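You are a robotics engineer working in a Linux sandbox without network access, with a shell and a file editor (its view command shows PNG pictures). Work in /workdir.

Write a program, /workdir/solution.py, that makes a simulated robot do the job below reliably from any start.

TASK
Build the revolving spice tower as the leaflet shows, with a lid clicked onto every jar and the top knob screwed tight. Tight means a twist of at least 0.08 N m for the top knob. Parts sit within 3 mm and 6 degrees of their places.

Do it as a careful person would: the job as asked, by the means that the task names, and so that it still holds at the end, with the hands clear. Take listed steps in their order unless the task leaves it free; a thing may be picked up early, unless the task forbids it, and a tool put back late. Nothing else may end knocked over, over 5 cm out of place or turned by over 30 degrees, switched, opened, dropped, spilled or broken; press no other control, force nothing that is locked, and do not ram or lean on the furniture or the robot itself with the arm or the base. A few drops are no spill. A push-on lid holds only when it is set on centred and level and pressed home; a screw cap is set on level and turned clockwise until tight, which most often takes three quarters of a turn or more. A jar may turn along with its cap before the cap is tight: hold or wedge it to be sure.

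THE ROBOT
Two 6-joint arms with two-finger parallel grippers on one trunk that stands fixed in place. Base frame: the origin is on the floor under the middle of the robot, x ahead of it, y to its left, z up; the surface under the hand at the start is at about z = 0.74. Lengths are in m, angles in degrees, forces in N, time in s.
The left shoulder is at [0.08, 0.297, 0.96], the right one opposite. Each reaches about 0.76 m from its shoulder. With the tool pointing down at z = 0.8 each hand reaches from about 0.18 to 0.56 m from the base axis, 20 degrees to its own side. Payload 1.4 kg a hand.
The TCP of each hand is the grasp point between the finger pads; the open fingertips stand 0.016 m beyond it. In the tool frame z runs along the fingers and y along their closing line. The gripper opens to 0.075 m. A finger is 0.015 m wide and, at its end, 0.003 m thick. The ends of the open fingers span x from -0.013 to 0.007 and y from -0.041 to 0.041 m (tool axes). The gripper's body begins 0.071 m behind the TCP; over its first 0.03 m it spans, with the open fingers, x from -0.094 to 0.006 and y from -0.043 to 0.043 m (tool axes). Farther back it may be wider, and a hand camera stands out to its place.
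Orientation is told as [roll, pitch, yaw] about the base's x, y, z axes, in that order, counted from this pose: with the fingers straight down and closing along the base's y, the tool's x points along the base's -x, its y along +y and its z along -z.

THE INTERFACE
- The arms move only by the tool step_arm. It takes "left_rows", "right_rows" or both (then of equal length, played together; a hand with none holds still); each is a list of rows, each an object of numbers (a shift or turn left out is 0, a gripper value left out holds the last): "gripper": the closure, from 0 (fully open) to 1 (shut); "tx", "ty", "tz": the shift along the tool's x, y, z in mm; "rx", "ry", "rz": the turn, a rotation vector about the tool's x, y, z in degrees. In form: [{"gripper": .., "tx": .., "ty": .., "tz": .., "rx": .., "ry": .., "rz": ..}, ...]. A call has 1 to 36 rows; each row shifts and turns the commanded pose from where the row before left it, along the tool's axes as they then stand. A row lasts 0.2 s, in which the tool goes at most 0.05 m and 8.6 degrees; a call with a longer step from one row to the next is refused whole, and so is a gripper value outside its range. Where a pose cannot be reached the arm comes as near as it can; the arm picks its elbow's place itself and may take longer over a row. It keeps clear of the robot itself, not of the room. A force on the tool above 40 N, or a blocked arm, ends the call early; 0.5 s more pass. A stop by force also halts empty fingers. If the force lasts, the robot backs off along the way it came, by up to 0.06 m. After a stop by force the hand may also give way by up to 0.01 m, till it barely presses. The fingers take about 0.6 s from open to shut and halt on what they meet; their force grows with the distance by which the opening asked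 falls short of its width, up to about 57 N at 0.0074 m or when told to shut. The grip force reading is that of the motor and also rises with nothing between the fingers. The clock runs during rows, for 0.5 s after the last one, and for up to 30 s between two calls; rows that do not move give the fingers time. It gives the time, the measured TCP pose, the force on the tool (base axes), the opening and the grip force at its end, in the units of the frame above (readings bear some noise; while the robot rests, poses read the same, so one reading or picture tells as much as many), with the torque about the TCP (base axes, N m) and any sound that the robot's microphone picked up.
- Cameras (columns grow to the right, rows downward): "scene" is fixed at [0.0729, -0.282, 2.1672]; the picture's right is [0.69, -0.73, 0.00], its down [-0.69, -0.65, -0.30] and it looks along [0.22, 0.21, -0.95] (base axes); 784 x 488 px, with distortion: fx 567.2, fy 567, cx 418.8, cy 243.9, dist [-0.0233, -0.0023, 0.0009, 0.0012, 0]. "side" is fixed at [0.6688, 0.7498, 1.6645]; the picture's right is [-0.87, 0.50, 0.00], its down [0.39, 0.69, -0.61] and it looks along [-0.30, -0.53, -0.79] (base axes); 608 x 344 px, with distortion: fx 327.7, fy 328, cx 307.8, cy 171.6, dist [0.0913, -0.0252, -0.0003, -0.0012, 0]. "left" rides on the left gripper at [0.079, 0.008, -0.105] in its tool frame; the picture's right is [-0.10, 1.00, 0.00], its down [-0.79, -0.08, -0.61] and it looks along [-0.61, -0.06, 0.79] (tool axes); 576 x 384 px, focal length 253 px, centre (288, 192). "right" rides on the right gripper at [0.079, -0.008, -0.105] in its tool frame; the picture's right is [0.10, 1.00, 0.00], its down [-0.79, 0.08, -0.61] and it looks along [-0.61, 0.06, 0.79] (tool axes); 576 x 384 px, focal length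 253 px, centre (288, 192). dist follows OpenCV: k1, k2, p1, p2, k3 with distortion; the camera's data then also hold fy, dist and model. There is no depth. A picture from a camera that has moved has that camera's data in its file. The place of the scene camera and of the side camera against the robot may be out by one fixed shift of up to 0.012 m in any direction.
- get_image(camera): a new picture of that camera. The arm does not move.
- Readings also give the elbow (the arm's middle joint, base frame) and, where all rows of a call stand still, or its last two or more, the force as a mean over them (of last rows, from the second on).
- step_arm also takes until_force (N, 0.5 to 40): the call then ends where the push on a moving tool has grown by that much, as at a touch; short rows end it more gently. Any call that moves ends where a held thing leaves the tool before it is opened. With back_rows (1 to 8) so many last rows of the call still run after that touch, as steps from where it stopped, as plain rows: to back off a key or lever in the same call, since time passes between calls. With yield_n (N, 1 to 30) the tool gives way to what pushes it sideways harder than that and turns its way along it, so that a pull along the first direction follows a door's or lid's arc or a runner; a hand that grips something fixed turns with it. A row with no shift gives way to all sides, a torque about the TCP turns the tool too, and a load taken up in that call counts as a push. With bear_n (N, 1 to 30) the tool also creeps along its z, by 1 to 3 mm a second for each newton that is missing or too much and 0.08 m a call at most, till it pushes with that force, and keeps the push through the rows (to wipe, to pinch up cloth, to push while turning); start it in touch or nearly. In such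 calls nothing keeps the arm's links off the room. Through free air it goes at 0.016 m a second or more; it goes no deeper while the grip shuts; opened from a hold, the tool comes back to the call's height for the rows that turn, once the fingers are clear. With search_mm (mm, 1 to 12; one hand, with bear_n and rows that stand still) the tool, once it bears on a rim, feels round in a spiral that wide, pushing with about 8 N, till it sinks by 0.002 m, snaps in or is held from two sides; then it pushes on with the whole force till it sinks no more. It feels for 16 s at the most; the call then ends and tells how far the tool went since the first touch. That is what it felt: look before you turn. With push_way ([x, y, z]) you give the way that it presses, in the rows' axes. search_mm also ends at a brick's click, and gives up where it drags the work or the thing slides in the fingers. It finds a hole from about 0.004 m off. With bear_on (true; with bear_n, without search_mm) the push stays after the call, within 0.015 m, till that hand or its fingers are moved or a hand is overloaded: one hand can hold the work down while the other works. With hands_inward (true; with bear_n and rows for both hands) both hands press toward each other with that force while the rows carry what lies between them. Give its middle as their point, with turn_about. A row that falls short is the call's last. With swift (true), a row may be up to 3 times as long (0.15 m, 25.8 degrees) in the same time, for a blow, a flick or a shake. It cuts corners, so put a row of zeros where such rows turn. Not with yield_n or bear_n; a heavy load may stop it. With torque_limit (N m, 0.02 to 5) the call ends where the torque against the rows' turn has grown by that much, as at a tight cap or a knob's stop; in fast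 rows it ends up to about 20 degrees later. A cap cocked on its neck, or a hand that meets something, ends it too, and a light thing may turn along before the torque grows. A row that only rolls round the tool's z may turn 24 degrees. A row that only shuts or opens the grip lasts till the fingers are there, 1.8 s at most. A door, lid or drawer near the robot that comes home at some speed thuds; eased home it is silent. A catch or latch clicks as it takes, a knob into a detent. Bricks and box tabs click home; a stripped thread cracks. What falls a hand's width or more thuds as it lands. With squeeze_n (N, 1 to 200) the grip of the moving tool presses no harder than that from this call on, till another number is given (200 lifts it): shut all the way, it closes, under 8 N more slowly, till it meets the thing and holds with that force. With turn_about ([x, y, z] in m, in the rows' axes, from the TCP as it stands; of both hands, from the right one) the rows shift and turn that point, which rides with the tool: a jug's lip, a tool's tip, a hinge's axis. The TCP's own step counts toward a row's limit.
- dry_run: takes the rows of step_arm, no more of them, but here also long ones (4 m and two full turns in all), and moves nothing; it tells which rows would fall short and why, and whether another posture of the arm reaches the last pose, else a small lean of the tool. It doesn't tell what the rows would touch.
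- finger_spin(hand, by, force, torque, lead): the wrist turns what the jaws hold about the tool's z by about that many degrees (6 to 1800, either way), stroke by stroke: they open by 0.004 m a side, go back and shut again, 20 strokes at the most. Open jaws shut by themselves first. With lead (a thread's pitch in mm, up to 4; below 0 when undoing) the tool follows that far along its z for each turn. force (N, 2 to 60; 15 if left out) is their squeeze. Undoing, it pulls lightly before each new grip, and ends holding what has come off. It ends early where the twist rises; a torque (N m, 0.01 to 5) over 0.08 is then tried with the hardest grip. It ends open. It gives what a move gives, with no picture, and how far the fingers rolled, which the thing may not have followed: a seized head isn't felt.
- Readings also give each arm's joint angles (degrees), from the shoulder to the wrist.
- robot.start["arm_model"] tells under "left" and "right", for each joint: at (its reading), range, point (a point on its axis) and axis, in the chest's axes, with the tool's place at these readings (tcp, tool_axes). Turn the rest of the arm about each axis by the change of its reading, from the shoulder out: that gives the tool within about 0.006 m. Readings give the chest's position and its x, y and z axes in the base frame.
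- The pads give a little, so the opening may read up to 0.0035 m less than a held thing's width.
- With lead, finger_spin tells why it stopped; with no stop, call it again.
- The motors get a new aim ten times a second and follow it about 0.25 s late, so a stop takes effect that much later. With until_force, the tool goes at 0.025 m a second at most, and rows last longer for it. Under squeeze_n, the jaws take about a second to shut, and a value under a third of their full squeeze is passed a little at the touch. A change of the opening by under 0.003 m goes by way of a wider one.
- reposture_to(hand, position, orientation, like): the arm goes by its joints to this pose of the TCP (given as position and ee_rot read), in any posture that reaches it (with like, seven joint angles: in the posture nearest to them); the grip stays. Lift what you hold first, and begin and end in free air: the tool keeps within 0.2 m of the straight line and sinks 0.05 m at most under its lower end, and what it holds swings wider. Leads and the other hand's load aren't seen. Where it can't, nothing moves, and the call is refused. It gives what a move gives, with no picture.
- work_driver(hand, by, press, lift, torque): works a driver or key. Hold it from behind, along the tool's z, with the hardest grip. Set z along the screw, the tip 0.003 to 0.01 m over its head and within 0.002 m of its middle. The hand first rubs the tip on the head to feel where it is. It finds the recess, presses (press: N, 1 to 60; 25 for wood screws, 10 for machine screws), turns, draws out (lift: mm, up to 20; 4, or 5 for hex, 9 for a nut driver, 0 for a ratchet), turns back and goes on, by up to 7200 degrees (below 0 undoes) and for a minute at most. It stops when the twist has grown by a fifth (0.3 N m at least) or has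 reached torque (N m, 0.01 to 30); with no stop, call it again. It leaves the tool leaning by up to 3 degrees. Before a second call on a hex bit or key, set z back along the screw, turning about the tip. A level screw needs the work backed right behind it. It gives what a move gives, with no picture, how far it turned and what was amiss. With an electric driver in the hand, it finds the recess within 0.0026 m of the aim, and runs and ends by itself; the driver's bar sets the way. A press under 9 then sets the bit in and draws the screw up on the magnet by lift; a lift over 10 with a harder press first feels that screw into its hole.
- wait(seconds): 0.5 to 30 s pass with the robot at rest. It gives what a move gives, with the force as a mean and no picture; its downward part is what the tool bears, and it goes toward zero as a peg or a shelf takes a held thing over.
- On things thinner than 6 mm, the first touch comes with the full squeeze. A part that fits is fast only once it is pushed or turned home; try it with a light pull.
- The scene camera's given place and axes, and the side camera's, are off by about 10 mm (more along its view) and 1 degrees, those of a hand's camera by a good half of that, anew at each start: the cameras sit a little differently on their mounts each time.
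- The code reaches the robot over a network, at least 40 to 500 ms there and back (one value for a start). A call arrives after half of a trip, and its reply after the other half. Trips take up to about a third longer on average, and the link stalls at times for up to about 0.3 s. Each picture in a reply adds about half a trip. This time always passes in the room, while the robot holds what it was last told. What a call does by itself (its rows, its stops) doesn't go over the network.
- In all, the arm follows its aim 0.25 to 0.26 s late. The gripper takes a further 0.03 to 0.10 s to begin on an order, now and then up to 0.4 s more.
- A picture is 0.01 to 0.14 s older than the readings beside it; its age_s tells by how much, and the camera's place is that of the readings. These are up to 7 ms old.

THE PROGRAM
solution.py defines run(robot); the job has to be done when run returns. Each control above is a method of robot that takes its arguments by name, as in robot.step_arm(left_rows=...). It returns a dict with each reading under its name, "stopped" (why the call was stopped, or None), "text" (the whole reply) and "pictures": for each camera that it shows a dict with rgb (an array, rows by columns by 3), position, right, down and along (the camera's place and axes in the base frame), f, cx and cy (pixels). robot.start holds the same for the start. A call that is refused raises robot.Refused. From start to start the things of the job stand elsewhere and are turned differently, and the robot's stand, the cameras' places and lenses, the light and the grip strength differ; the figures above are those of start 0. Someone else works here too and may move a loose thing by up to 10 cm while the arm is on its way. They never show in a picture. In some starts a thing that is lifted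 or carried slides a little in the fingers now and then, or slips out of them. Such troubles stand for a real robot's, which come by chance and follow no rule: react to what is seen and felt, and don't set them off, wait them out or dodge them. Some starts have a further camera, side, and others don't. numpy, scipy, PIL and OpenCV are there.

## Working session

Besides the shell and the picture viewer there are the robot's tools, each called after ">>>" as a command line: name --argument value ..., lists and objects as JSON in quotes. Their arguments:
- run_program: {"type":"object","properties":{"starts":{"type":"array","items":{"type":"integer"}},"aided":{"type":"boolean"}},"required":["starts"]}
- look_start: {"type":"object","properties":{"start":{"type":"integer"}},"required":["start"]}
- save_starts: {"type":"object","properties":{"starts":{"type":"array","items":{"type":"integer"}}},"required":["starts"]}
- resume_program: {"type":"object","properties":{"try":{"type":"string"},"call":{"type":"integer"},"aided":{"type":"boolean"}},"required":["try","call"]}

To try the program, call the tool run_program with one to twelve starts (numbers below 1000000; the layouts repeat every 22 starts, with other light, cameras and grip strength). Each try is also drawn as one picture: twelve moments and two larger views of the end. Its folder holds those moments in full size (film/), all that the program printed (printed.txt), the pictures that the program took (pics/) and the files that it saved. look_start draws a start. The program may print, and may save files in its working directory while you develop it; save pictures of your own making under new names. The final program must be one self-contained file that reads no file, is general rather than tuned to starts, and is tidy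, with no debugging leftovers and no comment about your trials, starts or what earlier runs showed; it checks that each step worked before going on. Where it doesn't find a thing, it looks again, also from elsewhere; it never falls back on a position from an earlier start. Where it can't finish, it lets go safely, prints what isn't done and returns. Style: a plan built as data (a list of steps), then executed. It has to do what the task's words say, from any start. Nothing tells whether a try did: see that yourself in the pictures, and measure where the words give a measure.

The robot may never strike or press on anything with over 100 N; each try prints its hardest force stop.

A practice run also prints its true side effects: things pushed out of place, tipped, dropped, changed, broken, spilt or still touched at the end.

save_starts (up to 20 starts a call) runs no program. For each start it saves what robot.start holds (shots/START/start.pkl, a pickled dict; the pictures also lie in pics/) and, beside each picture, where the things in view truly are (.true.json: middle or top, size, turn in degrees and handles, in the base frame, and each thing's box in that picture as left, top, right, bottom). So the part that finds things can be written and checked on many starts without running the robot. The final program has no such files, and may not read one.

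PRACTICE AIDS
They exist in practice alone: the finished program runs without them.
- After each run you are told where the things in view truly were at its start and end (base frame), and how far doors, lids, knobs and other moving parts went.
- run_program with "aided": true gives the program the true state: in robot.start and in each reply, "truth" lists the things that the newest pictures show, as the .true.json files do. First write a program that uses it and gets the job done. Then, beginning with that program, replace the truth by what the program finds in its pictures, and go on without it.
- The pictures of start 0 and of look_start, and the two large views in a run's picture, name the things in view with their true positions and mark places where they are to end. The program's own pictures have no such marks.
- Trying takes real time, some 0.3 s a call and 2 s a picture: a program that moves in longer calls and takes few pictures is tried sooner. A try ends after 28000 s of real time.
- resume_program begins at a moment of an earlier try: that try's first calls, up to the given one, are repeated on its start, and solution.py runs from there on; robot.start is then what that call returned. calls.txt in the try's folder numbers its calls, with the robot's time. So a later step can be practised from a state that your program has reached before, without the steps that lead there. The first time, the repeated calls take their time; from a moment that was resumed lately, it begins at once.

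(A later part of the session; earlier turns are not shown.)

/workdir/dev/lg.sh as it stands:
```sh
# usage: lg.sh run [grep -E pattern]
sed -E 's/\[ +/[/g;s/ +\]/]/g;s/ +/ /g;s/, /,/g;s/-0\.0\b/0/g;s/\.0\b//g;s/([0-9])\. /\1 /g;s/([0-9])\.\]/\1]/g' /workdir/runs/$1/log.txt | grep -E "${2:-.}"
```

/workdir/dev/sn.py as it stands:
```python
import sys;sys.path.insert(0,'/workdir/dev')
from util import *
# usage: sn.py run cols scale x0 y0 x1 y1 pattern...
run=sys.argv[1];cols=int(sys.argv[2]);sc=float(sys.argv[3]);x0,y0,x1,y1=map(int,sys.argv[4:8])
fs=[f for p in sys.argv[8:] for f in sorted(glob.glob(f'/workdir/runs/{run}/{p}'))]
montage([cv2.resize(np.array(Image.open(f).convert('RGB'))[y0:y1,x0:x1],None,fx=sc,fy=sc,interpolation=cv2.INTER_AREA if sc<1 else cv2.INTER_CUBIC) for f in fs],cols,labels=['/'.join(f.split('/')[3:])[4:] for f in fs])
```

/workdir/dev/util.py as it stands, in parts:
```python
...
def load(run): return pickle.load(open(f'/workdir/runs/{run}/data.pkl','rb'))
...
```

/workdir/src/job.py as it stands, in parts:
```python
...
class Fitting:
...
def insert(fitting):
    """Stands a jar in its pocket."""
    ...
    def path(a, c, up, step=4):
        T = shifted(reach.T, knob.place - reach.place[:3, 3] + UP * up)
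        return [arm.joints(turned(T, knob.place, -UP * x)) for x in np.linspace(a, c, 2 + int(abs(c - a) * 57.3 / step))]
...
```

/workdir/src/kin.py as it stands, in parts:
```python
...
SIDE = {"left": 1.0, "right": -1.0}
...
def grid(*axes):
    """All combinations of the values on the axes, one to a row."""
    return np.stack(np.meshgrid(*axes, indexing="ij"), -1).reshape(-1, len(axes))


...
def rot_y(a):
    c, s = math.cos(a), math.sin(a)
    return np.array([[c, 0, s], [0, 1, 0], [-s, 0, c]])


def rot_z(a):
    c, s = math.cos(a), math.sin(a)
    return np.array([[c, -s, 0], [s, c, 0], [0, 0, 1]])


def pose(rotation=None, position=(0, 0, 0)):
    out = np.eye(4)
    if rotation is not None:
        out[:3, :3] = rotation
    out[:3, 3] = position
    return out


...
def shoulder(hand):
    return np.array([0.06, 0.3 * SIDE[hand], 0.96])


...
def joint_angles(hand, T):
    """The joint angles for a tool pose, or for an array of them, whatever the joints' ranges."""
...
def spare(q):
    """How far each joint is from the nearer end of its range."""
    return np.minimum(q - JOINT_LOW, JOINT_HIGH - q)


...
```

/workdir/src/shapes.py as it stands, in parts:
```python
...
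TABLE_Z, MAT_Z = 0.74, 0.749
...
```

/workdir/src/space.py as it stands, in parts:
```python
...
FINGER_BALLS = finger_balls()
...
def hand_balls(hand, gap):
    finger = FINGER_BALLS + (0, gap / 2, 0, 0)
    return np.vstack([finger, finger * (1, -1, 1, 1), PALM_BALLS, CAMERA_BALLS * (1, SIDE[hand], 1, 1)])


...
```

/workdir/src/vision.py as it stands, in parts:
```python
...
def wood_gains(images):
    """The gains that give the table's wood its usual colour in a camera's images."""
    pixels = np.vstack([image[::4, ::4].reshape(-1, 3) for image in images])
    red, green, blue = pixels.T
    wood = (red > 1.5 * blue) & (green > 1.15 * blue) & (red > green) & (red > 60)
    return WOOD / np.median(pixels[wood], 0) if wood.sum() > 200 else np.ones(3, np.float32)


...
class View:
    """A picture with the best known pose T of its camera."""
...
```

```bash
cd /workdir; cat > dev/tr.sh <<'EOF'
# usage: tr.sh RUNPREFIX : troubles per run, with the number of parts built
for d in /workdir/runs/$1_*; do r=$(basename $d); echo "## $r"; bash /workdir/dev/lg.sh $r "TROUBLE|===|FORGET| search |Error" | awk '/===/{if ($4 ~ /^p/) p=substr($4,1,3);next} {t=$1; $1=""; sub(/TROUBLE /,""); k=p $0; if (k==last) {n++} else {if (last) print t0, last, (n>1?"x" n:""); last=k;n=1;t0=t}} END{if (last) print t0,last,(n>1?"x" n:"")}' | sed "s/'//g" | cut -c1-${2:-150}; done
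EOF
bash dev/tr.sh 019 120 | head -120
```

```text
## 019_start44
88 p01 FORGET large carousel [0.52 0.27 0.75] 
88 p01 the large carousel is no longer where it was [fetch,pick,see_loose] 
102 p01 search 4 [(large carousel,[0.454,0.276,0.749],[0,0,1])] [] 
563 p10 the tower did not show where it was [__init__,look,confirm] 
1052 p19 the yellow lid has slid in the fingers [__init__,look] x6
## 019_start45
478 p06 FORGET red lid [0.35 0.53 0.74] 
478 p06 the red lid is no longer where it was [fetch,pick,see_loose] 
495 p06 search 4 [(red lid,[0.343,0.624,0.74],[0,0,1])] [] 
799 p10 the tower did not show where it was [__init__,look,confirm] 
868 p11 the tower did not show where it was [__init__,look,confirm] 
1476 p19 the yellow lid has slid in the fingers [__init__,look] 
1497 p19 the yellow lid has slid in the fingers [set_on,attempts,look] 
2096 p21 the left arm was stopped: stopped in row 10 (left hand): the held thing left the tool; the commanded pose is no
2098 p21 the left arm was stopped: stopped in row 3 (left hand): the held thing left the tool; the commanded pose is now
## 019_start47
819 p11 the tower did not show where it was [__init__,look,confirm] 
1368 p20 the right arm was stopped: out of reach [fetch,pick,go,travel,fly,follow,play] 
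## 019_start48
673 p11 the tower did not show where it was [__init__,look,confirm] 
945 p16 FORGET yellow lid [0.54 -0.3 0.75] 
945 p16 the yellow lid is no longer where it was [fetch,pick,see_loose] 
962 p16 search 4 [(yellow lid,[0.616,-0.252,0.749],[0,0,1])] [] 
1109 p18 the yellow lid has slid in the fingers [__init__,look] 
1168 p19 FORGET yellow lid [0.77 -0.41 0.74] 
1193 p19 search 4 [(yellow lid,[0.768,-0.411,0.74],[0,0,1])] [] 
1207 p19 FORGET yellow lid [0.77 -0.41 0.74] 
1232 p19 search 4 [(yellow lid,[0.768,-0.411,0.74],[0,0,1])] [] 
1250 p19 FORGET yellow lid [0.77 -0.41 0.74] 
1275 p19 search 4 [(yellow lid,[0.775,-0.412,0.74],[0,0,1])] [] 
1286 p19 FORGET yellow lid [0.78 -0.41 0.74] 
1311 p19 search 4 [(yellow lid,[0.777,-0.412,0.74],[0,0,1])] [] 
1322 p19 FORGET yellow lid [0.78 -0.41 0.74] 
1347 p19 search 4 [(yellow lid,[0.776,-0.412,0.74],[0,0,1])] [] 
1358 p19 FORGET yellow lid [0.78 -0.41 0.74] 
1383 p19 search 4 [(yellow lid,[0.776,-0.412,0.74],[0,0,1])] [] 
1394 p19 FORGET yellow lid [0.78 -0.41 0.74] 
1419 p19 search 4 [(yellow lid,[0.776,-0.413,0.74],[0,0,1])] [] 
1430 p19 FORGET yellow lid [0.78 -0.41 0.74] 
1454 p19 search 4 [(yellow lid,[0.776,-0.412,0.74],[0,0,1])] [] 
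1468 p19 FORGET yellow lid [0.78 -0.41 0.74] 
1494 p19 search 4 [(yellow lid,[0.776,-0.412,0.74],[0,0,1])] [] 
1512 p19 FORGET yellow lid [0.78 -0.41 0.74] 
1537 p19 search 4 [(yellow lid,[0.776,-0.412,0.74],[0,0,1])] [] 
1548 p19 FORGET yellow lid [0.78 -0.41 0.74] 
1573 p19 search 4 [(yellow lid,[0.777,-0.412,0.74],[0,0,1])] [] 
1584 p19 FORGET yellow lid [0.78 -0.41 0.74] 
1593 p19 no yellow lid can be brought into a hand [fetch] 
1608 p19 search 4 [(yellow lid,[0.776,-0.412,0.74],[0,0,1])] [] 
1619 p19 FORGET yellow lid [0.78 -0.41 0.74] 
1644 p19 search 4 [(yellow lid,[0.777,-0.412,0.74],[0,0,1])] [] 
1656 p19 FORGET yellow lid [0.78 -0.41 0.74] 
1681 p19 search 4 [(yellow lid,[0.777,-0.412,0.74],[0,0,1])] [] 
1692 p19 FORGET yellow lid [0.78 -0.41 0.74] 
1716 p19 search 4 [(yellow lid,[0.776,-0.412,0.74],[0,0,1])] [] 
1727 p19 FORGET yellow lid [0.78 -0.41 0.74] 
1752 p19 search 4 [(yellow lid,[0.777,-0.413,0.74],[0,0,1])] [] 
1768 p19 FORGET yellow lid [0.78 -0.41 0.74] 
1792 p19 search 4 [(yellow lid,[0.777,-0.412,0.74],[0,0,1])] [] 
1807 p19 FORGET yellow lid [0.78 -0.41 0.74] 
1832 p19 search 4 [(yellow lid,[0.777,-0.412,0.74],[0,0,1])] [] 
1843 p19 FORGET yellow lid [0.78 -0.41 0.74] 
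1868 p19 search 4 [(yellow lid,[0.776,-0.412,0.74],[0,0,1])] [] 
1879 p19 FORGET yellow lid [0.78 -0.41 0.74] 
1904 p19 search 4 [(yellow lid,[0.777,-0.412,0.74],[0,0,1])] [] 
1915 p19 FORGET yellow lid [0.78 -0.41 0.74] 
1940 p19 search 4 [(yellow lid,[0.776,-0.412,0.74],[0,0,1])] [] 
1957 p19 FORGET yellow lid [0.78 -0.41 0.74] 
1982 p19 search 4 [(yellow lid,[0.776,-0.412,0.74],[0,0,1])] [] 
1996 p19 FORGET yellow lid [0.78 -0.41 0.74] 
2020 p19 search 4 [(yellow lid,[0.777,-0.412,0.74],[0,0,1])] [] 
2032 p19 FORGET yellow lid [0.78 -0.41 0.74] 
2041 p19 no yellow lid can be brought into a hand [fetch] 
2057 p19 search 4 [(yellow lid,[0.778,-0.412,0.74],[0,0,1])] [] 
2068 p19 FORGET yellow lid [0.78 -0.41 0.74] 
2093 p19 search 4 [(yellow lid,[0.777,-0.412,0.74],[0,0,1])] [] 
2104 p19 FORGET yellow lid [0.78 -0.41 0.74] 
2128 p19 search 4 [(yellow lid,[0.777,-0.412,0.74],[0,0,1])] [] 
2142 p19 FORGET yellow lid [0.78 -0.41 0.74] 
2166 p19 search 4 [(yellow lid,[0.777,-0.412,0.74],[0,0,1])] [] 
2178 p19 FORGET yellow lid [0.78 -0.41 0.74] 
2202 p19 search 4 [(yellow lid,[0.777,-0.412,0.74],[0,0,1])] [] 
2214 p19 FORGET yellow lid [0.78 -0.41 0.74] 
2239 p19 search 4 [(yellow lid,[0.778,-0.413,0.74],[0,0,1])] [] 
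2250 p19 FORGET yellow lid [0.78 -0.41 0.74] 
2255 p19 the right arm was stopped: stopped in row 7 (right hand): the force on the tool passed its limit at 40 N (the r
2271 p19 search 4 [(yellow lid,[0.777,-0.412,0.74],[0,0,1])] [] 
2282 p19 FORGET yellow lid [0.78 -0.41 0.74] 
2307 p19 search 4 [(yellow lid,[0.777,-0.413,0.74],[0,0,1])] [] 
2324 p19 FORGET yellow lid [0.78 -0.41 0.74] 
2349 p19 search 4 [(yellow lid,[0.777,-0.412,0.74],[0,0,1])] [] 
2367 p19 FORGET yellow lid [0.78 -0.41 0.74] 
2392 p19 search 4 [(yellow lid,[0.777,-0.412,0.74],[0,0,1])] [] 
2403 p19 FORGET yellow lid [0.78 -0.41 0.74] 
2428 p19 search 4 [(yellow lid,[0.777,-0.412,0.74],[0,0,1])] [] 
2439 p19 FORGET yellow lid [0.78 -0.41 0.74] 
2464 p19 search 4 [(yellow lid,[0.777,-0.412,0.74],[0,0,1])] [] 
2475 p19 FORGET yellow lid [0.78 -0.41 0.74] 
2500 p19 search 4 [(yellow lid,[0.777,-0.412,0.74],[0,0,1])] [] 
2514 p19 FORGET yellow lid [0.78 -0.41 0.74] 
2539 p19 search 4 [(yellow lid,[0.779,-0.412,0.74],[0,0,1])] [] 
2550 p19 FORGET yellow lid [0.78 -0.41 0.74] 
2576 p19 search 4 [(yellow lid,[0.779,-0.413,0.74],[0,0,1])] [] 
2586 p19 FORGET yellow lid [0.78 -0.41 0.74] 
2612 p19 search 4 [(yellow lid,[0.779,-0.412,0.74],[0,0,1])] [] 
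2623 p19 FORGET yellow lid [0.78 -0.41 0.74] 
2648 p19 search 4 [(yellow lid,[0.778,-0.412,0.74],[0,0,1])] [] 
2659 p19 FORGET yellow lid [0.78 -0.41 0.74] 
2684 p19 search 4 [(yellow lid,[0.778,-0.412,0.74],[0,0,1])] [] 
2695 p19 FORGET yellow lid [0.78 -0.41 0.74] 
2704 p19 no yellow lid can be brought into a hand [fetch] 
2720 p19 search 4 [(yellow lid,[0.779,-0.412,0.74],[0,0,1])] [] 
2731 p19 FORGET yellow lid [0.78 -0.41 0.74] 
2756 p19 search 4 [(yellow lid,[0.78,-0.412,0.74],[0,0,1])] [] 
2775 p19 FORGET yellow lid [0.78 -0.41 0.74] 
2780 p19 the right arm was stopped: stopped in row 6 (right hand): the force on the tool passed its limit at 40 N (the r
2796 p19 search 4 [(yellow lid,[0.781,-0.414,0.74],[0,0,1])] [] 
2808 p19 FORGET yellow lid [0.78 -0.41 0.74] 
2832 p19 search 4 [(yellow lid,[0.782,-0.414,0.74],[0,0,1])] [] 
```

```bash
cd /workdir && for s in 45 47; do echo "## $s"; bash dev/lg.sh 019_start$s | awk '/saved p20 /{f=1} f' | grep -E " (knob|tighten|turn|height|test|truth) " | sed 's/truth spice tower foot//; s/0 \[0.749,0.927\]//; s/np.float64//g' | awk '{ if ($2=="turn"||$2=="test"||$2=="knob"||$2=="tighten") printf "\n"; $1=""; printf "%s", $0}' | cut -c1-150; done
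```

```text
## 45
 plan top knob [0.29 0.3 0.74] [-0 0 1] 2.938 [('right',52,52,52)] hover top knob 0.637 [1 -0.1 0.3]
 knob -1 [3.2 1 6.4] 1.117 placed top knob 0.22 [0.6 1.7 1.5]
 tighten left 36 120
 turn 0.33 [0.06] 33.1 height 0.562 6.45
 turn 0.67 [0.02] 32.9
 turn 1 [0.06] 33.1
 turn 1.33 [0.09] 33.3
 turn 1.67 [0.01] 33.1 height 0.611 5.617
 turn 2 [0.08] 33.1
 turn 2.33 [0.08] 33.1
 turn 2.67 [0.08] 33.1
 turn 3 [0.03] 33.1 height 0.564 2.783
 turn 3.33 [0.05] 32.9
 turn 3.67 [0.06] 33.3
 turn 4 [0.07] 33.1
 turn 4.33 [0.07] 32.9 height 0.576 1.2
 turn 4.67 [0.06] 33.1
 turn 5 [0.03,0.09,0.04,0.11] 33.1
 turn 5.33 [0.08,0.07,0.07,0.06] 32.9 height 0.57 1.45 [0.489,0.091,0.838] -90
 turn 5.67 [0.06,0.03,0.06,0.05] 32.9 height 0.608 0.867 [0.489,0.091,0.838] -90
 turn 6 [0.07,0.07,0.13,0.16] 32.9 height 0.624 -0.467 [0.489,0.091,0.838] -90
 turn 6.33 [0.18,0.1,0.08,0.01] 32.1 height 0.617 -0.55 [0.488,0.091,0.838] -90
 turn 6.67 [0.11,0.07,0.1,0.06] 32.5 height 0.621 0.25 [0.488,0.091,0.838] -90
 turn 7 [0.14,0.1,0.13,0.06] 31.4 height 0.59 0.25 [0.487,0.091,0.838] -91
 turn 7.33 [0.08,0.02,0.17,0.1] 29.6 height 0.627 -0.5 [0.484,0.09,0.838] -94
 tighten left 44 120
 tighten left 32 120
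 turn 0.33 [0.03] 0 height 0.386 1.2
 test 10 0.05 0 [0.08,0.09,0.06] [0.464,0.079,0.841] -116 3 [0.748,0.934]
 test 10 0 0 [0.06,0.07,0.06] [0.468,0.081,0.838] -117
 test 20 0 0 [0.07,0.1,0.07] [0.47,0.08,0.838] -120
 test 20 0 6 [0.43,0.41,0.26] [0.47,0.08,0.838] -120
 test 10 0.05 0 [0.05,0.05,-0.01] [0.47,0.08,0.838] -120
## 47
 plan top knob [0.22 0.13 0.74] [-0 0 1] 4.046 [('right',36,36,36)] plan top knob [0.22 0.13 0.74] [-0 0 1] 4.192 [('right',48,48,48)] hover top knob 
 knob -1 [1.9 -1.5 9.9] 3.437
 knob -3 [-0.7 1.6 9.6] 2.23
 knob 1 [3.4 -0.3 8.3] 2.236 placed top knob 0.208 [2 3.3 -3.5]
 tighten right 44 120
 turn 0.33 [0.1] 33.1 height 0.592 6.95
 turn 0.67 [0.04] 33.1
 turn 1 [0.04] 33.1
 turn 1.33 [0.05] 33.1
 turn 1.67 [0.08] 33.1 height 0.597 5.617
 turn 2 [0.02] 33.1
 turn 2.33 [0.03] 33.1
 turn 2.67 [0.03] 33.1
 turn 3 [0.06] 33.1 height 0.632 3.033
 turn 3.33 [0.07] 33.1
 turn 3.67 [0.05] 33.1
 turn 4 [0.09] 33.1
 turn 4.33 [0.03] 33.1 height 0.607 2.45
 turn 4.67 [0.07] 33.1
 turn 5 [0,0.05,0.06,0.05] 33.1
 turn 5.33 [0.07,0.02,0.05,0.11] 33.1 height 0.627 0.95 [0.439,0.039,0.838] -90
 turn 5.67 [0.07,0.07,0.03,0.08] 33.1 height 0.624 0.867 [0.439,0.039,0.838] -90
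 turn 6 [0.03,0.06,0.12,0.18] 33.1 height 0.631 0.533 [0.439,0.039,0.838] -90
 turn 6.33 [0.08,0.11,0.13,0.09] 33.1 height 0.66 0.45 [0.439,0.039,0.838] -90
 turn 6.67 [0.09,0.13,0.1,0.08] 32.7 height 0.606 0.25 [0.439,0.039,0.838] -90
 turn 7 [0.08,0.11,0.08,0.08] 32.3 height 0.619 0.25 [0.439,0.039,0.838] -91
 turn 7.33 [0.15,0.11,0.04,0.08] 31.5 height 0.612 0.75 [0.439,0.032,0.838] -97
 turn 7.67 [0.15,0.1,0.09,0.15] 27.4 height 0.584 0.25 [0.431,0.015,0.838] -118
 test 10 0.05 0 [-0.01,0.06,-0.02] [0.431,0.015,0.838] -118
 test 10 0 0 [0.26,0.25,0.31] [0.431,0.015,0.838] -118
 test 20 0 0 [0.36,0.38,0.42] [0.43,0.013,0.838] -120
 test 20 0 6 [0.39,0.42,0.47] [0.43,0.013,0.838] -121
 test 10 0.05 0 [0.06,0.05,0.06] [0.43,0.013,0.838] -121
```

```bash
cd /workdir && grep -h EXTRA runs/019_*/log.txt | cut -d' ' -f3- | sort | uniq -c; python - <<'EOF'
import glob,os,time,re
for d in sorted(glob.glob('/workdir/runs/01[89]_*')):
    fs=sorted(glob.glob(d+'/s[0-9]*.jpg'))
    T=[(int(os.path.basename(f)[1:5]),os.path.getmtime(f)) for f in fs]
    print(d[-11:],time.strftime('%H:%M',time.gmtime(T[0][1])),[(t,round((m-T[0][1])/60)) for t,m in T[::max(1,len(T)//6)]+T[-1:]])
EOF
head -5 runs/019_start47/calls.txt | cut -c1-150; bash dev/lg.sh 019_start47 "===" | awk '{printf "%s:%s ", $4,$1}'; echo; bash dev/tr.sh 019 110 | awk '/start54/{f=1} /start58/{f=0} f' | head -30;  bash dev/tr.sh 019 110 | awk '/start58/{f=1} f' | sed -n '1,6p;$p'
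```

```text
     41 {'heard': 'snap'}
      3 {'stopped in row 10 (left hand)': 'the held thing left the tool; the commanded pose is now the measured one'}
      1 {'stopped in row 3 (left hand)': 'the held thing left the tool; the commanded pose is now the measured one'}
      1 {'stopped in row 6 (left hand)': 'the held thing left the tool; the commanded pose is now the measured one'}
      1 {'stopped in row 6 (right hand)': 'the force on the tool passed its limit at 40 N (the readings are from after the stop); the commanded pose is now the measured one'}
      2 {'stopped in row 7 (right hand)': 'the force on the tool passed its limit at 40 N (the readings are from after the stop); the commanded pose is now the measured one'}
      2 {'stopped in row 9 (left hand)': 'the held thing left the tool; the commanded pose is now the measured one'}
018_start22 14:19 [(124, 0), (342, 5), (613, 12), (822, 19), (1003, 25), (1141, 29), (1323, 36), (1338, 36)]
018_start23 14:20 [(107, 0), (434, 7), (622, 13), (798, 18), (988, 24), (1278, 31), (1496, 38), (1510, 39)]
018_start24 14:19 [(105, 0), (155, 1), (212, 2), (259, 3), (305, 4), (333, 5), (374, 6), (428, 8), (431, 8)]
018_start26 14:20 [(107, 0), (303, 4), (528, 11), (674, 15), (823, 20), (972, 25), (1151, 30), (1156, 30)]
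018_start32 14:19 [(106, 0), (178, 2), (255, 3), (342, 5), (402, 7), (460, 9), (534, 10), (538, 10)]
018_start36 14:19 [(124, 0), (155, 1), (211, 2), (222, 3), (267, 3), (288, 4), (321, 5), (337, 5), (337, 5)]
019_start44 15:33 [(88, 0), (279, 5), (473, 11), (598, 15), (718, 19), (899, 24), (1095, 30), (1118, 30)]
019_start45 15:34 [(123, 0), (453, 8), (681, 15), (877, 20), (1053, 25), (1371, 33), (1603, 37), (2102, 52)]
019_start47 15:34 [(112, 0), (361, 6), (601, 13), (783, 18), (927, 22), (1106, 27), (1348, 33), (1452, 35)]
019_start48 15:34 [(116, 0), (646, 15), (1174, 30), (1625, 36), (2073, 42), (2552, 50), (3000, 57), (3033, 57)]
019_start54 15:33 [(98, 0), (304, 5), (551, 13), (715, 18), (815, 21), (1014, 27), (1210, 31), (3426, 101)]
019_start58 15:35 [(117, 0), (337, 5), (468, 9), (531, 11), (594, 13), (913, 21), (1283, 27), (1422, 29)]
1 4.7 s step_arm
2 5.6 s reposture_to
3 10.3 s step_arm
4 11.3 s reposture_to
5 11.5 s get_image
p01:75 p02:148 p03:207 p04:286 p05:361 p06:431 p07:497 p08:557 p09:617 p10:715 p11:783 p11_:819 p12:851 p13:886 p14:942 p15:1008 p16:1090 p17:1122 p18:1175 p19:1251 p20:1348 p20_:1368 p21:1452 
## 019_start54
591 p09 the red lid has slid in the fingers [__init__,look] 
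675 p10 the tower did not show where it was [__init__,look,confirm] 
754 p11 the tower did not show where it was [__init__,look,confirm] 
1677 p21 the left arm was stopped: stopped in row 9 (left hand): the held thing left the tool; the commanded p
2125 p21 the left arm was stopped: stopped in row 6 (left hand): the held thing left the tool; the commanded p
2568 p21 the left arm was stopped: stopped in row 9 (left hand): the held thing left the tool; the commanded p
2972 p21 the left arm was stopped: stopped in row 10 (left hand): the held thing left the tool; the commanded 
## 019_start58
488 p05 the tower did not show where it was [insert,attempts,look,confirm] 
553 p05 the large jar does not go into its place [insert,attempts] 
654 p06 the tower did not show where it was [__init__,look,confirm] 
911 p09 FORGET red lid [0.78 0.12 0.74] 
936 p09 search 4 [(red lid,[0.774,0.123,0.74],[0,0,1])] [] 
1441 p09 a red lid is not to be seen [fetch] 
```

```bash
cd /workdir && bash dev/lg.sh 019_start48 | awk '$1>=1150 && $1<=1290' | grep -E "touch|descend" | cut -c1-130;  bash dev/lg.sh 019_start58 | awk '$1>=880 && $1<=1000' | grep -E "touch|descend|search|confirmed" | cut -c1-130; ls runs/019_start48/*drag* | head -6 | xargs -n1 basename | tr '\n' ' '; python dev/sn.py 019_start48 3 1.25 380 180 780 520 $(ls runs/019_start48/*drag* | sed -n '1,2p;5p' | xargs -n1 basename) $(ls runs/019_start58/*drag* | sed -n '1,3p' | sed 's/runs/../')
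```

```text
1168 descend [[4.4,-1.4,-1.8],[3.6,-1.9,7.6],[1.1,-1.7,-1.4]]
1193 touch yellow lid right [-9 85 26 15 90 -2]
1207 descend [[5.7,-1.3,-2.1],[-0.6,-1.2,-1.6]]
1232 touch yellow lid right [-9 85 25 15 90 -2]
1250 descend [[4.9,-1.5,-1.6],[6.1,-1.3,12.2],[4.2,-0.6,8.1],[-0.2,-0.7,0.4]]
1275 touch yellow lid right [-8 81 37 3 87 -23]
1286 descend [[-1.9,0.1,-1.1]]
882 touch red lid left [14 88 30 7 81 -64]
911 descend [[0.8,3.1,7.2],[-1.8,1.2,-5.5],[0.4,1.7,7.4],[0.4,1.8,5.5]]
936 === saved search0936 call 473
936 search 4 [('red lid',[0.774,0.123,0.74],[0,0,1])] []
936 touch red lid left [11 87 32 6 99 67]
956 descend [[3.3,0.2,2.7],[2.7,0.2,3.1],[1.3,-1,4.8],[2.4,-1.7,12.6]]
957 TROUBLE something is in the way of the left hand ['fetch','draw_near','touch','descend']
957 touch red lid left [14 87 33 5 81 -64]
973 descend [[1.2,4.2,9],[0,2.2,4.7],[1.2,3.2,9.4],[-0.5,0.2,-1.9]]
997 === saved search0997 call 507
997 search 4 [] ['red lid']
s1170_drag.jpg s1174_drag.jpg s1209_drag.jpg s1213_drag.jpg s1252_drag.jpg s1256_drag.jpg 
```

View /workdir/dev/v.png

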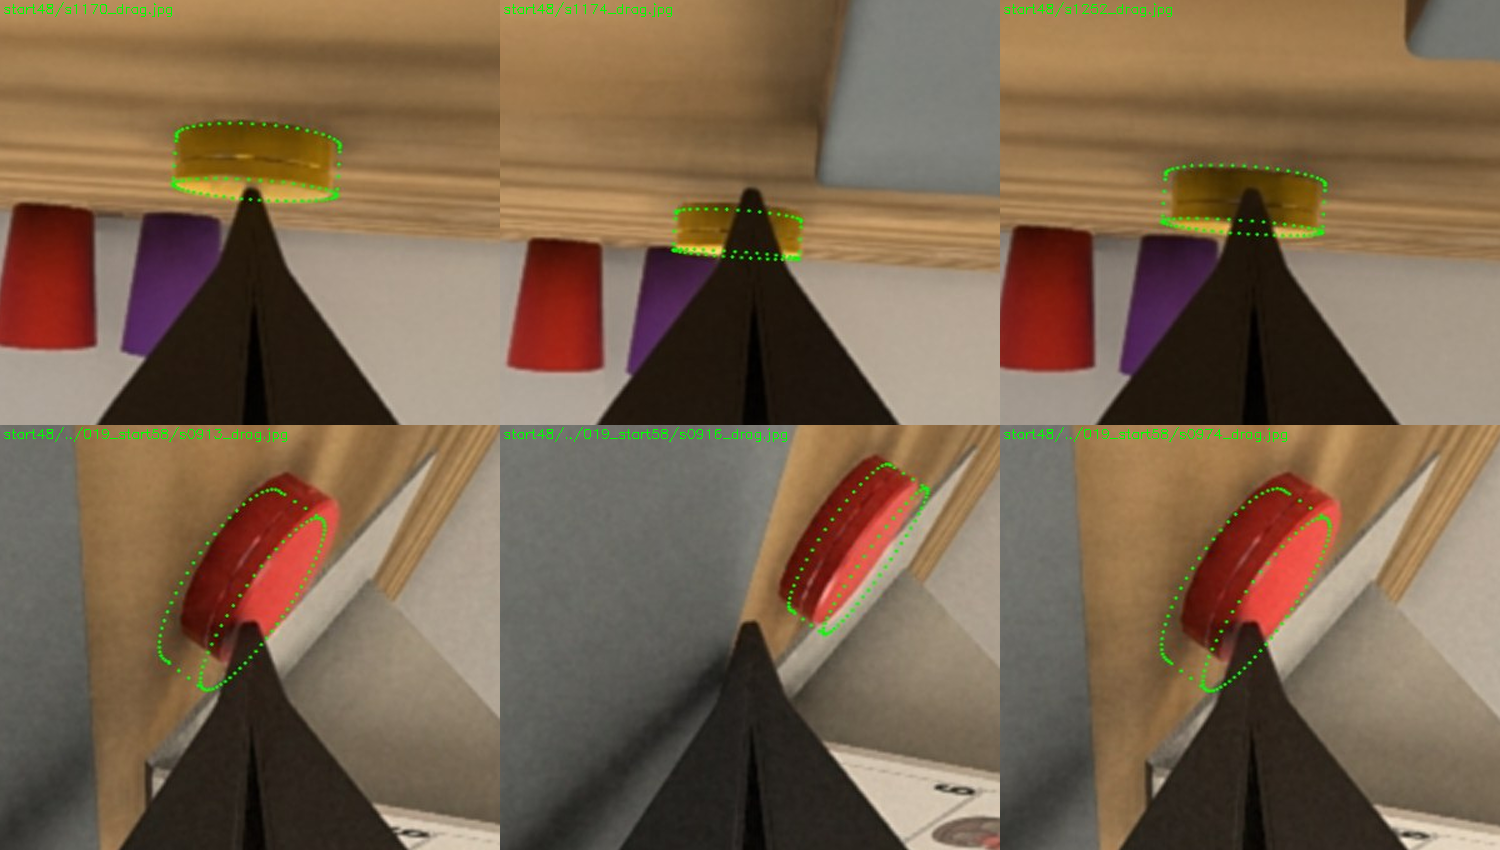

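```bash
cd /workdir && sed -n '/^SIDE/,$p' src/kin.py
```

```text
SIDE = {"left": 1.0, "right": -1.0}
UPPER_ARM, FOREARM, FOREARM_KINK = 0.264, math.hypot(0.245, 0.06), math.atan2(0.06, 0.245)
SHOULDER_OUT, WRIST_LINK, HAND_LENGTH, HAND_OFFSET = 0.02, 0.0741, 0.1662, 0.044
JOINT_LOW = np.radians([-148, -88, 16, -88, 2, -118])
JOINT_HIGH = np.radians([173, 118, 175, 88, 178, 118])


def unit(v):
    v = np.asarray(v, float)
    return v / (np.sqrt((v * v).sum(-1, keepdims=True)) + 1e-12)


def grid(*axes):
    """All combinations of the values on the axes, one to a row."""
    return np.stack(np.meshgrid(*axes, indexing="ij"), -1).reshape(-1, len(axes))


def rot(vector):
    return cv2.Rodrigues(np.asarray(vector, float))[0]


def rotvec(matrix):
    return Rotation.from_matrix(matrix).as_rotvec()


def rot_x(a):
    c, s = math.cos(a), math.sin(a)
    return np.array([[1, 0, 0], [0, c, -s], [0, s, c]])


def rot_y(a):
    c, s = math.cos(a), math.sin(a)
    return np.array([[c, 0, s], [0, 1, 0], [-s, 0, c]])


def rot_z(a):
    c, s = math.cos(a), math.sin(a)
    return np.array([[c, -s, 0], [s, c, 0], [0, 0, 1]])


def pose(rotation=None, position=(0, 0, 0)):
    out = np.eye(4)
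    if rotation is not None:
        out[:3, :3] = rotation
    out[:3, 3] = position
    return out


def inverse(T):
    return pose(T[:3, :3].T, -T[:3, :3].T @ T[:3, 3])


def apply(T, points):
    return np.asarray(points) @ T[:3, :3].T + T[:3, 3]


def shifted(T, shift):
    return pose(T[:3, :3], T[:3, 3] + shift)


def nudged(T, twist):
    """T shifted, and turned about its own origin, along the base axes."""
    return pose(rot(twist[3:]) @ T[:3, :3], T[:3, 3] + twist[:3])


def turned(T, point, turn):
    """T turned by a rotation vector about a point."""
    return shifted(pose(rot(turn)) @ shifted(T, -point), point)


def wrapped(angle):
    return (angle + math.pi) % (2 * math.pi) - math.pi


def difference(A, B):
    """The twist that nudges B onto A."""
    return np.r_[A[:3, 3] - B[:3, 3], rotvec(A[:3, :3] @ B[:3, :3].T)]


def tool_pose(position, heading, lean):
    """Fingers closing on a level line, leaning forward from straight down."""
    return pose(rot_z(heading) @ rot_y(math.pi - lean), position)


def shoulder(hand):
    return np.array([0.06, 0.3 * SIDE[hand], 0.96])


def bearing(hand, position):
    d = np.asarray(position)[:2] - shoulder(hand)[:2]
    return math.atan2(d[1], d[0])


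def chain(hand, q):
    """The tool pose, and a point and the axis of every joint."""
    s = SIDE[hand]
    R1 = rot_z(-s * q[0])
    p1 = shoulder(hand)
    p2 = p1 + SHOULDER_OUT * R1[:, 0]
    a = q[1] + q[2] - FOREARM_KINK
    p3 = p2 + UPPER_ARM * (math.sin(q[1]) * R1[:, 0] + math.cos(q[1]) * UP)
    p4 = p3 + FOREARM * (math.sin(a) * R1[:, 0] + math.cos(a) * UP)
    R4 = R1 @ rot_y(q[1] + q[2] + q[3])
    p5 = p4 + WRIST_LINK * R4[:, 2]
    R5 = R4 @ rot_x(-s * (q[4] - math.pi / 2))
    R6 = R5 @ rot_z(-s * q[5])
    tool = pose(R6, p5 + HAND_LENGTH * R6[:, 2] + HAND_OFFSET * R6[:, 0])
    axes = [-s * UP, R1[:, 1], R1[:, 1], R1[:, 1], -s * R4[:, 0], -s * R5[:, 2]]
    return tool, np.array([p1, p2, p3, p4, p5, p5]), np.array(axes)


def jacobian(hand, q):
    tool, points, axes = chain(hand, q)
    return np.vstack([np.cross(axes, tool[:3, 3] - points).T, axes.T])


def joint_angles(hand, T):
    """The joint angles for a tool pose, or for an array of them, whatever the joints' ranges."""
    s = SIDE[hand]
    x_axis, y_axis, z_axis, position = np.moveaxis(T[..., :3, :], (-1, -2), (0, 1))
    x, y, z = position - HAND_LENGTH * z_axis - HAND_OFFSET * x_axis
    x, y, z = (value - origin for value, origin in zip((x, y, z), shoulder(hand)))
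    azimuth = np.arctan2(y, x)
    cos, sin = np.cos(azimuth), np.sin(azimuth)
    x_aside, y_aside, z_aside = (cos * axis[1] - sin * axis[0] for axis in (x_axis, y_axis, z_axis))
    pitch = np.arctan2(cos * z_axis[0] + sin * z_axis[1], z_axis[2]) % (2 * np.pi)
    out, up = np.hypot(x, y) - SHOULDER_OUT - WRIST_LINK * np.sin(pitch), z - WRIST_LINK * np.cos(pitch)
    cos_elbow = (out * out + up * up - UPPER_ARM ** 2 - FOREARM ** 2) / (2 * UPPER_ARM * FOREARM)
    elbow = np.arccos(np.clip(cos_elbow, -1, 1)) - (cos_elbow > 1)
    lift = np.arctan2(out, up) - np.arctan2(FOREARM * np.sin(elbow), UPPER_ARM + FOREARM * cos_elbow)
    elbow = elbow + FOREARM_KINK
    return np.stack([-s * azimuth, lift, elbow, pitch - lift - elbow, np.pi / 2 + s * np.arcsin(np.clip(z_aside, -1, 1)),
                     -s * np.arctan2(x_aside, y_aside)], -1)


def spare(q):
    """How far each joint is from the nearer end of its range."""
    return np.minimum(q - JOINT_LOW, JOINT_HIGH - q)


def solve_joints(hand, T, margin=0.0):
    """Joint angles for a tool pose, or None where it is out of reach."""
    q = joint_angles(hand, T)
    return q if spare(q).min() > margin else None


def read_pose(reply, hand):
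    turn = Rotation.from_euler("xyz", reply[hand + "_ee_rot"], degrees=True).as_matrix()
    return pose(turn @ rot_y(math.pi), reply[hand + "_position"])


def read_joints(reply, hand):
    """The motors' angles, made finer than their rounding by the tool reading."""
    q = np.radians(np.delete(reply[hand + "_joint angles"], 2))
    weight = np.array([1 / 0.00015] * 3 + [1 / 0.0015] * 3)
    J = jacobian(hand, q) * weight[:, None]
    miss = difference(read_pose(reply, hand), chain(hand, q)[0]) * weight
    return q + np.linalg.solve(J.T @ J + np.eye(6) / 0.0007 ** 2, J.T @ miss)
```

```bash
cd /workdir && cat src/space.py && sed -n 1,75p src/calibration.py; python - <<'EOF'
import pickle
s=pickle.load(open('/workdir/shots/0/start.pkl','rb'))
print([j['range'] for j in s['arm_model']['left']['joints']] if 'joints' in s['arm_model']['left'] else s['arm_model']['left'])
EOF
```

```text
# ---------------------------------------------------------------- keeping clear

JOINT_MARGIN = math.radians(3)
CHEST_CORNER, SHOULDER_RADIUS, SHOULDER_TOP = np.array([0.171, 0.435, 0.863]), 0.068, 1.025


def finger_balls():
    """Balls (x, y, z, radius) that fill a finger whose inner face is at y = 0."""
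    balls = []
    for z in (14.5, 11, 7, 3, -2, -7, -13, -20, -28, -37, -47, -58):
        radius = np.interp(z, (-52, -16, -8, 14), (25, 10, 7, 3)) / 2
        back = np.interp(z, (-70, 12, 16), (-88, -9, -5))
        xs = np.linspace(back + radius, 6 - radius, int((6 - back) / max(1.3 * radius, 4)) + 1)
        balls += [(x, radius, z, radius) for x in xs]
    return np.array(balls) * MM


FINGER_BALLS = finger_balls()
PALM_BALLS = MM * np.vstack([grid(np.linspace(-87, -1, 10), np.linspace(-36, 36, 9), [-71], [7]),
                             grid([-74, -44, -14], [-25, 0, 25], [-92], [20]), grid([-44], [0], [-125, -166], [42])])
CAMERA_BALLS = MM * np.vstack([(89, 8, -121, 15), np.linspace((79, 8, -105, 20), (0, 0, -110, 12), 5)])


def part_balls(shape):
    """Points on a part's outside, as balls without size."""
    rings = [(x, y, outer, z) for x, y, outer, _, bottom, top in shape.tubes
             for z in np.linspace(bottom, top, 2 + int((top - bottom) / 0.015))]
    return np.array([(x + r * math.cos(a), y + r * math.sin(a), z, 0) for x, y, r, z in rings
                     for a in np.linspace(0, 2 * np.pi, 8 + int(r / 0.003), endpoint=False)])


def moved_balls(T, balls):
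    return np.hstack([apply(T, balls[:, :3]), balls[:, 3:]])


def hand_balls(hand, gap):
    finger = FINGER_BALLS + (0, gap / 2, 0, 0)
    return np.vstack([finger, finger * (1, -1, 1, 1), PALM_BALLS, CAMERA_BALLS * (1, SIDE[hand], 1, 1)])


def room_from_chest(hand, q, balls):
    """How far the hand is from where the robot itself would halt it."""
    x, y, z = apply(chain(hand, q)[0], balls[:, :3]).T
    box = np.array([x, np.abs(y), z]) - CHEST_CORNER[:, None]
    column = np.array([np.hypot(x - 0.065, np.abs(y) - 0.3) - SHOULDER_RADIUS, z - SHOULDER_TOP])
    return min((np.linalg.norm(np.maximum(beyond, 0), axis=0) - balls[:, 3]).min() for beyond in (box, column))


def distance_to(part, points):
    local = apply(inverse(part.T), points)[:, None]
    x, y, outer, inner, bottom, top = part.shape.tubes.T
    radial = np.hypot(local[..., 0] - x, local[..., 1] - y)
    aside = np.maximum(radial - outer, np.where(inner > 0, inner, -1) - radial)
    above = np.maximum(local[..., 2] - top, bottom - local[..., 2])
    return (np.hypot(np.maximum(aside, 0), np.maximum(above, 0)) + np.minimum(np.maximum(aside, above), 0)).min(1)


class Space:
    """The room that the table, the leaflet and these parts leave to an arm."""

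    def __init__(self, site, parts):
        self.site, self.parts = site, list(parts)
        self.middles = np.array([part.middle for part in self.parts]).reshape(-1, 3)
        self.sizes = np.array([math.hypot(part.shape.radius, part.shape.height / 2) for part in self.parts])

    def headroom(self, balls):
        """The least distance from the balls to the table and the mat."""
        points = balls[:, :3]
        distances = [np.where(inside > 0, points[:, 2] - level, np.hypot(inside, np.maximum(points[:, 2] - level, 0)))
                     for inside, level in ((self.site.behind_front(points), TABLE_Z), (self.site.mat.depth(points), MAT_Z))]
        return (np.minimum(*distances) - balls[:, 3]).min()

    def room(self, balls, enough=0.04):
        """The least distance from the balls to the leaflet and the parts."""
        points, radii = balls[:, :3], balls[:, 3]
        x, y, z = apply(inverse(self.site.leaflet), points).T
        back, height = LEAFLET_PROFILE[1]
        distances = [np.max([(z * back - x * height) / math.hypot(back, height), -x, np.abs(y) - LEAFLET_HALF, z - height], 0)]
        low, high = (points - radii[:, None]).min(0), (points + radii[:, None]).max(0)
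        near = np.linalg.norm(self.middles - self.middles.clip(low, high), axis=1) < self.sizes + enough
        distances += [distance_to(self.parts[k], points) for k in np.nonzero(near)[0]]
        return min(enough, (np.min(distances, 0) - radii).min())

    def body(self, arm, q, balls):
        """The hand's balls and those of the forearm, where they are at these joint angles."""
        values = arm.calibration.values
        joints = apply(arm.calibration.seat(values), chain(arm.hand, q + values[:6])[1])
        forearm = np.hstack([np.linspace(joints[2], joints[3], 6), np.full((6, 1), 0.042)])
        return np.vstack([moved_balls(arm.calibration.tool(q), balls), forearm])

    def clearance(self, arm, q, balls):
        body = self.body(arm, q, balls)
        return min(self.room(body), self.headroom(body), room_from_chest(arm.hand, q, balls) + 0.005)

    def route(self, arm, goal, balls, margin=0.025):
        """Joint angles through which the arm gets to the goal without touching anything."""
        ends = [arm.q, goal]
        nodes = ends + [q for end in ends for q in retreats(arm.hand, end) if self.clearance(arm, q, balls) > margin]
        room = [min(margin, self.clearance(arm, q, balls) - 0.003) for q in ends] + [margin] * len(nodes)
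        lengths = np.array([[np.linalg.norm((a - b) * (5, 4, 4, 2.5, 2, 1)) + 0.5 for a in nodes] for b in nodes])
        clear = set()
        while True:
            previous = dijkstra(lengths, indices=0, return_predecessors=True)[1]
            if previous[1] < 0:
                raise Trouble(f"there is no free way for the {arm.hand} arm")
            way = [1]
            while way[0]:
                way.insert(0, previous[way[0]])
            for i, j in (leg for leg in zip(way, way[1:]) if leg not in clear):
                shares = np.linspace(0, 1, 3 + int(lengths[i, j] / 0.2))[1:-1]
                needed = np.minimum(margin, np.minimum(room[i] + 0.02 * shares * lengths[i, j],
                                                       room[j] + 0.02 * (1 - shares) * lengths[i, j]))
                if any(self.clearance(arm, nodes[i] + share * (nodes[j] - nodes[i]), balls) < need
                       for share, need in zip(shares, needed)):
                    lengths[i, j] = lengths[j, i] = 0
                    break
                clear.add((i, j))
            else:
                return [nodes[k] for k in way[1:]]


def retreats(hand, q):
    """Joint angles with the tool raised, or drawn toward the shoulder, from where it is at q."""
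    T = chain(hand, q)[0]
    inward = unit((shoulder(hand) - T[:3, 3]) * (1, 1, 0))
    poses = (shifted(T, UP * up + inward * back) for up in (0.02, 0.05, 0.1, 0.16, 0.24) for back in (-0.05, 0, 0.06, 0.14))
    raised = [q - np.radians([turn, lift, 0, 0, 0, 0]) for lift, turn in ((12, 0), (25, 0), (25, 20), (25, -20), (45, 0))]
    return ([q for q in (solve_joints(hand, T, JOINT_MARGIN) for T in poses) if q is not None]
            + [q for q in raised if q[1] > JOINT_LOW[1] + JOINT_MARGIN])

# ---------------------------------------------------------------- where a hand truly is

STIFFNESS = np.array([80.0, 80, 80, 10, 10, 10])
LINK_MASS = np.array([1.2, 0.85, 0.45, 1.0]) * np.array(
    [[1, 1, 1, 1], [1, 1, 1, 1], [0, 1, 1, 1], [0, 0, 1, 1], [0, 0, 0, 1], [0, 0, 0, 1]])
FULL_GAP, PAD = 0.075, np.array([0, 0, 0.009])

# Edges of the open left gripper that its camera sees: both ends, in mm along the tool's axes.
FINGER_EDGES = MM * np.array([
    (5.7, -39.6, 15.9, 5.5, -38.5, 15.9), (5.6, -44.5, -7.9, 5.7, -40.6, 13.6),
    (5.6, -62.4, -52.0, 5.8, -47.2, -16.3), (5.6, -62.8, -59.2, 5.5, -62.9, -55.1),
    (-41.0, -62.1, -61.3, 3.2, -62.2, -61.3), (-8.9, -37.3, 12.4, -43.4, -39.4, -24.8),
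    (2.5, -38.0, 17.1, -4.7, -37.6, 16.0), (5.5, 38.5, 16.0, 5.8, 39.6, 15.9),
    (5.6, 40.7, 13.4, 5.6, 44.4, -6.9), (5.7, 46.5, -14.6, 5.6, 59.8, -46.0),
    (4.2, 62.0, -50.9, 3.8, 62.3, -65.4), (-0.6, 63.0, -68.1, -38.5, 63.1, -68.0),
    (-42.8, 39.3, -24.5, -8.4, 37.3, 12.7), (-3.6, 37.6, 16.3, 2.7, 37.9, 17.0),
    (6.2, 7.5, -63.1, 6.2, 20.7, -63.1), (1.7, 2.2, -68.0, 1.9, 2.0, -64.1),
    (-1.5, -20.4, -69.5, -1.4, -4.1, -69.6)]).reshape(-1, 2, 3)
FINGER_CORNERS = MM * np.array([(6, 0, 17), (6, 4, 17), (-8, 0, 14), (-8, 4, 14), (6, 26, -52),
                                (6, 26, -70), (6, 0, -70), (-90, 0, -70), (-90, 26, -70)])
PALM_CORNERS = MM * np.array([(7, 63, -62), (7, -63, -62), (7, 63, -130), (7, -63, -130)])


def gravity(hand, q):
    """The torque of the arm's own weight on each joint."""
    tool, points, axes = chain(hand, q)
    centres = np.vstack([(points[1:4] + points[2:5]) / 2, points[4] + tool[:3, :3] @ (0.015, 0, 0.05)])
    levers = LINK_MASS @ centres - LINK_MASS.sum(1)[:, None] * points
    return 9.81 * (levers[:, 0] * axes[:, 1] - levers[:, 1] * axes[:, 0])


class Calibration:
    """How an arm differs from its readings: joint zeros, sag, play, the shoulder's seat, the tool's length."""

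    USUAL = np.r_[np.radians([0, 0, 0, 0, 0, 0, 0, .05, .015, .19, .81, .38, .15, .04, .02, .09, .08, .13]),
                  0, 0, 0, 0, 0, 0, .0006, 0, -.0012]
    SPREAD = np.r_[np.radians([1, 1, 1, 2.5, 1.5, 2, .01, .02, .02, .1, .2, .3, .05, .03, .03, .05, .05, .08]),
                   .008, .008, .008, .01, .012, .0001, .0005, .0005, .001]

    def __init__(self, hand, mount):
        self.hand, self.mount = hand, mount
        self.values = self.USUAL.copy()

    def seat(self, values):
        turn = rot(values[21:24])
        return pose(turn, values[18:21] + shoulder(self.hand) - turn @ shoulder(self.hand))

    def bend(self, q, drive, values):
        torque = gravity(self.hand, q) - drive
        return values[:6] + values[6:12] * torque + values[12:18] * np.tanh(torque / 0.3)

    def tool(self, q, drive=0.0, values=None):
        """The true tool pose at the motor angles q, where the motors pull with drive beyond the arm's weight."""
        values = self.values if values is None else values
        bent = q + self.bend(q, drive, values)
        return self.seat(values) @ chain(self.hand, bent)[0] @ pose(None, values[24:])

    def joints(self, T, margin=0.0):
        """The motor angles that put the true tool at T, or None."""
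        bent = solve_joints(self.hand, inverse(self.seat(self.values)) @ T @ pose(None, -self.values[24:]), -0.1)
        if bent is None:
            return None
        q = bent - self.bend(bent - self.values[:6], 0.0, self.values)
        return q if min(spare(q).min(), spare(bent).min()) > margin else None

    def fit_mount(self, views):
        """Places the camera on the hand by the outline of the open fingers."""
        view = copy.copy(views[0])
        view.image = 100 * np.log(np.mean([v.image for v in views], 0) + 15)
        view.T = self.mount
        ends = FINGER_EDGES * (1, SIDE[self.hand], 1)
        counts = np.clip(np.linalg.norm(view.project(ends[:, 1]) - view.project(ends[:, 0]), axis=1) / 5, 2, 10)
        points = np.vstack([np.linspace(a, b, int(n)) for (a, b), n in zip(ends, counts)])
        tangents = np.repeat(unit(ends[:, 1] - ends[:, 0]) * SIDE[self.hand], counts.astype(int), 0)
{'at': [7.52, 1.65, 0.0, 104.25, 73.85, 90.18, 7.53], 'range': [[-148.0, 173.0], [-88.0, 118.0], [0.0, 0.0], [2.0, 175.0], [-88.0, 88.0], [2.0, 178.0], [-118.0, 118.0]], 'point': [[0.06, 0.3, -0.0409], [0.0798, 0.2974, 0.0], [0.0798, 0.2974, 0.0], [0.0873, 0.2964, 0.2639], [0.3372, 0.2634, 0.2545], [0.3767, 0.2582, 0.1806], [0.3377, 0.2634, 0.1452]], 'axis': [[0.0, 0.0, -1.0], [0.1309, 0.9914, 0.0], [0.0, 0.0, 0.0], [0.1309, 0.9914, 0.0], [0.1309, 0.9914, 0.0], [0.9914, -0.1309, 0.0043], [-0.0047, -0.0026, 1.0]], 'slides': [False, False, False, False, False, False, False], 'tcp': [0.2943, 0.2638, 0.014], 'tool_axes': [[-1.0, -0.0002, -0.0047], [-0.0002, 1.0, 0.0026], [0.0047, 0.0026, -1.0]]}
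```

```bash
cd /workdir && cat > dev/far1.py <<'EOF'
import sys;sys.path.insert(0,'/workdir/dev')
from fake import *
hand='left';r=.023
def best(gap,rolls,floor=MAT_Z):
    balls=hand_balls(hand,gap);nf=2*len(FINGER_BALLS);res={}
    for lean,roll in grid(np.arange(36,84,2),rolls):
        R0=rot_y(math.pi-math.radians(lean))@rot_z(math.radians(roll))
        p=balls[:,:3]@R0.T;low=p[:,2]-balls[:,3];z0=TABLE_Z-low[:nf].min()
        if (low[nf:]+z0).min()<floor+.001: continue
        k=low+z0<TABLE_Z+.011;k[nf:]=False
        rad=np.sqrt(np.maximum(balls[k,3]**2-np.maximum(p[k,2]+z0-TABLE_Z-.011,0)**2,0))
        for h in range(-70,71,5):
            Rz=rot_z(math.radians(h));P=p[k]@Rz.T
            for phi in (0,10,20,30,45,60):
                d=np.array([-math.sin(math.radians(phi)),math.cos(math.radians(phi)),0]);i=(P@d+rad).argmax();c=P[i]+d*(rad[i]+r)
                D=np.arange(.66,.78,.001);T=np.tile(pose(Rz@R0),(len(D),1,1));T[:,0,3]=.06+D-c[0];T[:,1,3]=.3-c[1];T[:,2,3]=z0
                q=joint_angles(hand,T);ok=(spare(q).min(1)>.06)&(q[:,2]>math.radians(24))
                if ok.any() and D[ok].max()>res.get(phi,(0,))[0]: res[phi]=(round(D[ok].max(),3),lean,roll,h)
    return res
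for rolls in ([0],range(-30,31,10),range(-60,61,10),range(-110,111,10)):
    print(list(rolls)[-1],{k:tuple(map(float,v)) for k,v in best(0,rolls).items()})
# far parts per layout from the scene pictures
import json
for L in range(22):
    s=pickle.load(open(f'/workdir/shots/{L}/start.pkl','rb'));pic=s['pictures']['scene'];v=View('scene',pic,wood_gains([np.float32(pic['rgb'])]))
    out=[]
    for t in json.load(open(f'/workdir/shots/{L}/pics/000_scene.true.json'))['things']:
        d=min(np.linalg.norm(np.array(t['centre'][:2])-shoulder(h)[:2]) for h in SIDE)
        if d>.675: out.append((t['name'],t['centre'],round(d,3)))
    if out: print(L,out)
EOF
python dev/far1.py
```

```text
0 {0: (0.686, 46.0, 0.0, 10.0), 10: (0.673, 46.0, 0.0, 20.0), 20: (0.666, 46.0, 0.0, -10.0), 30: (0.663, 46.0, 0.0, -5.0)}
30 {0: (0.699, 48.0, -30.0, 10.0), 10: (0.695, 48.0, -30.0, 10.0), 20: (0.69, 48.0, -30.0, 10.0), 30: (0.683, 50.0, 30.0, -10.0), 45: (0.672, 50.0, 30.0, -15.0), 60: (0.668, 50.0, 30.0, -15.0)}
60 {0: (0.736, 62.0, 60.0, -10.0), 10: (0.724, 62.0, 60.0, 0.0), 20: (0.719, 56.0, -60.0, 10.0), 30: (0.715, 56.0, -60.0, 10.0), 45: (0.709, 56.0, -60.0, 15.0), 60: (0.695, 60.0, 60.0, -15.0)}
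110 {0: (0.736, 62.0, 60.0, -10.0), 10: (0.73, 60.0, -70.0, 10.0), 20: (0.726, 60.0, -70.0, 10.0), 30: (0.722, 60.0, -70.0, 10.0), 45: (0.713, 60.0, -70.0, 20.0), 60: (0.705, 58.0, -80.0, 15.0)}
2 [('large spice jar', [0.794, 0.344, 0.767], np.float64(0.735))]
5 [('small spice jar', [0.766, -0.272, 0.763], np.float64(0.707))]
6 [('large spice jar', [0.74, 0.241, 0.767], np.float64(0.683))]
8 [('large spice jar lid', [0.741, 0.315, 0.746], np.float64(0.681))]
9 [('large spice jar lid', [0.735, 0.384, 0.746], np.float64(0.68))]
14 [('large spice jar', [0.758, 0.335, 0.767], np.float64(0.699)), ('small spice jar', [0.729, -0.395, 0.767], np.float64(0.676)), ('large spice jar lid', [0.769, 0.138, 0.746], np.float64(0.727))]
17 [('large spice jar lid', [0.746, 0.299, 0.746], np.float64(0.686))]
19 [('large spice jar lid', [0.757, 0.193, 0.746], np.float64(0.705))]
20 [('large spice jar lid', [0.756, 0.331, 0.746], np.float64(0.697))]
```

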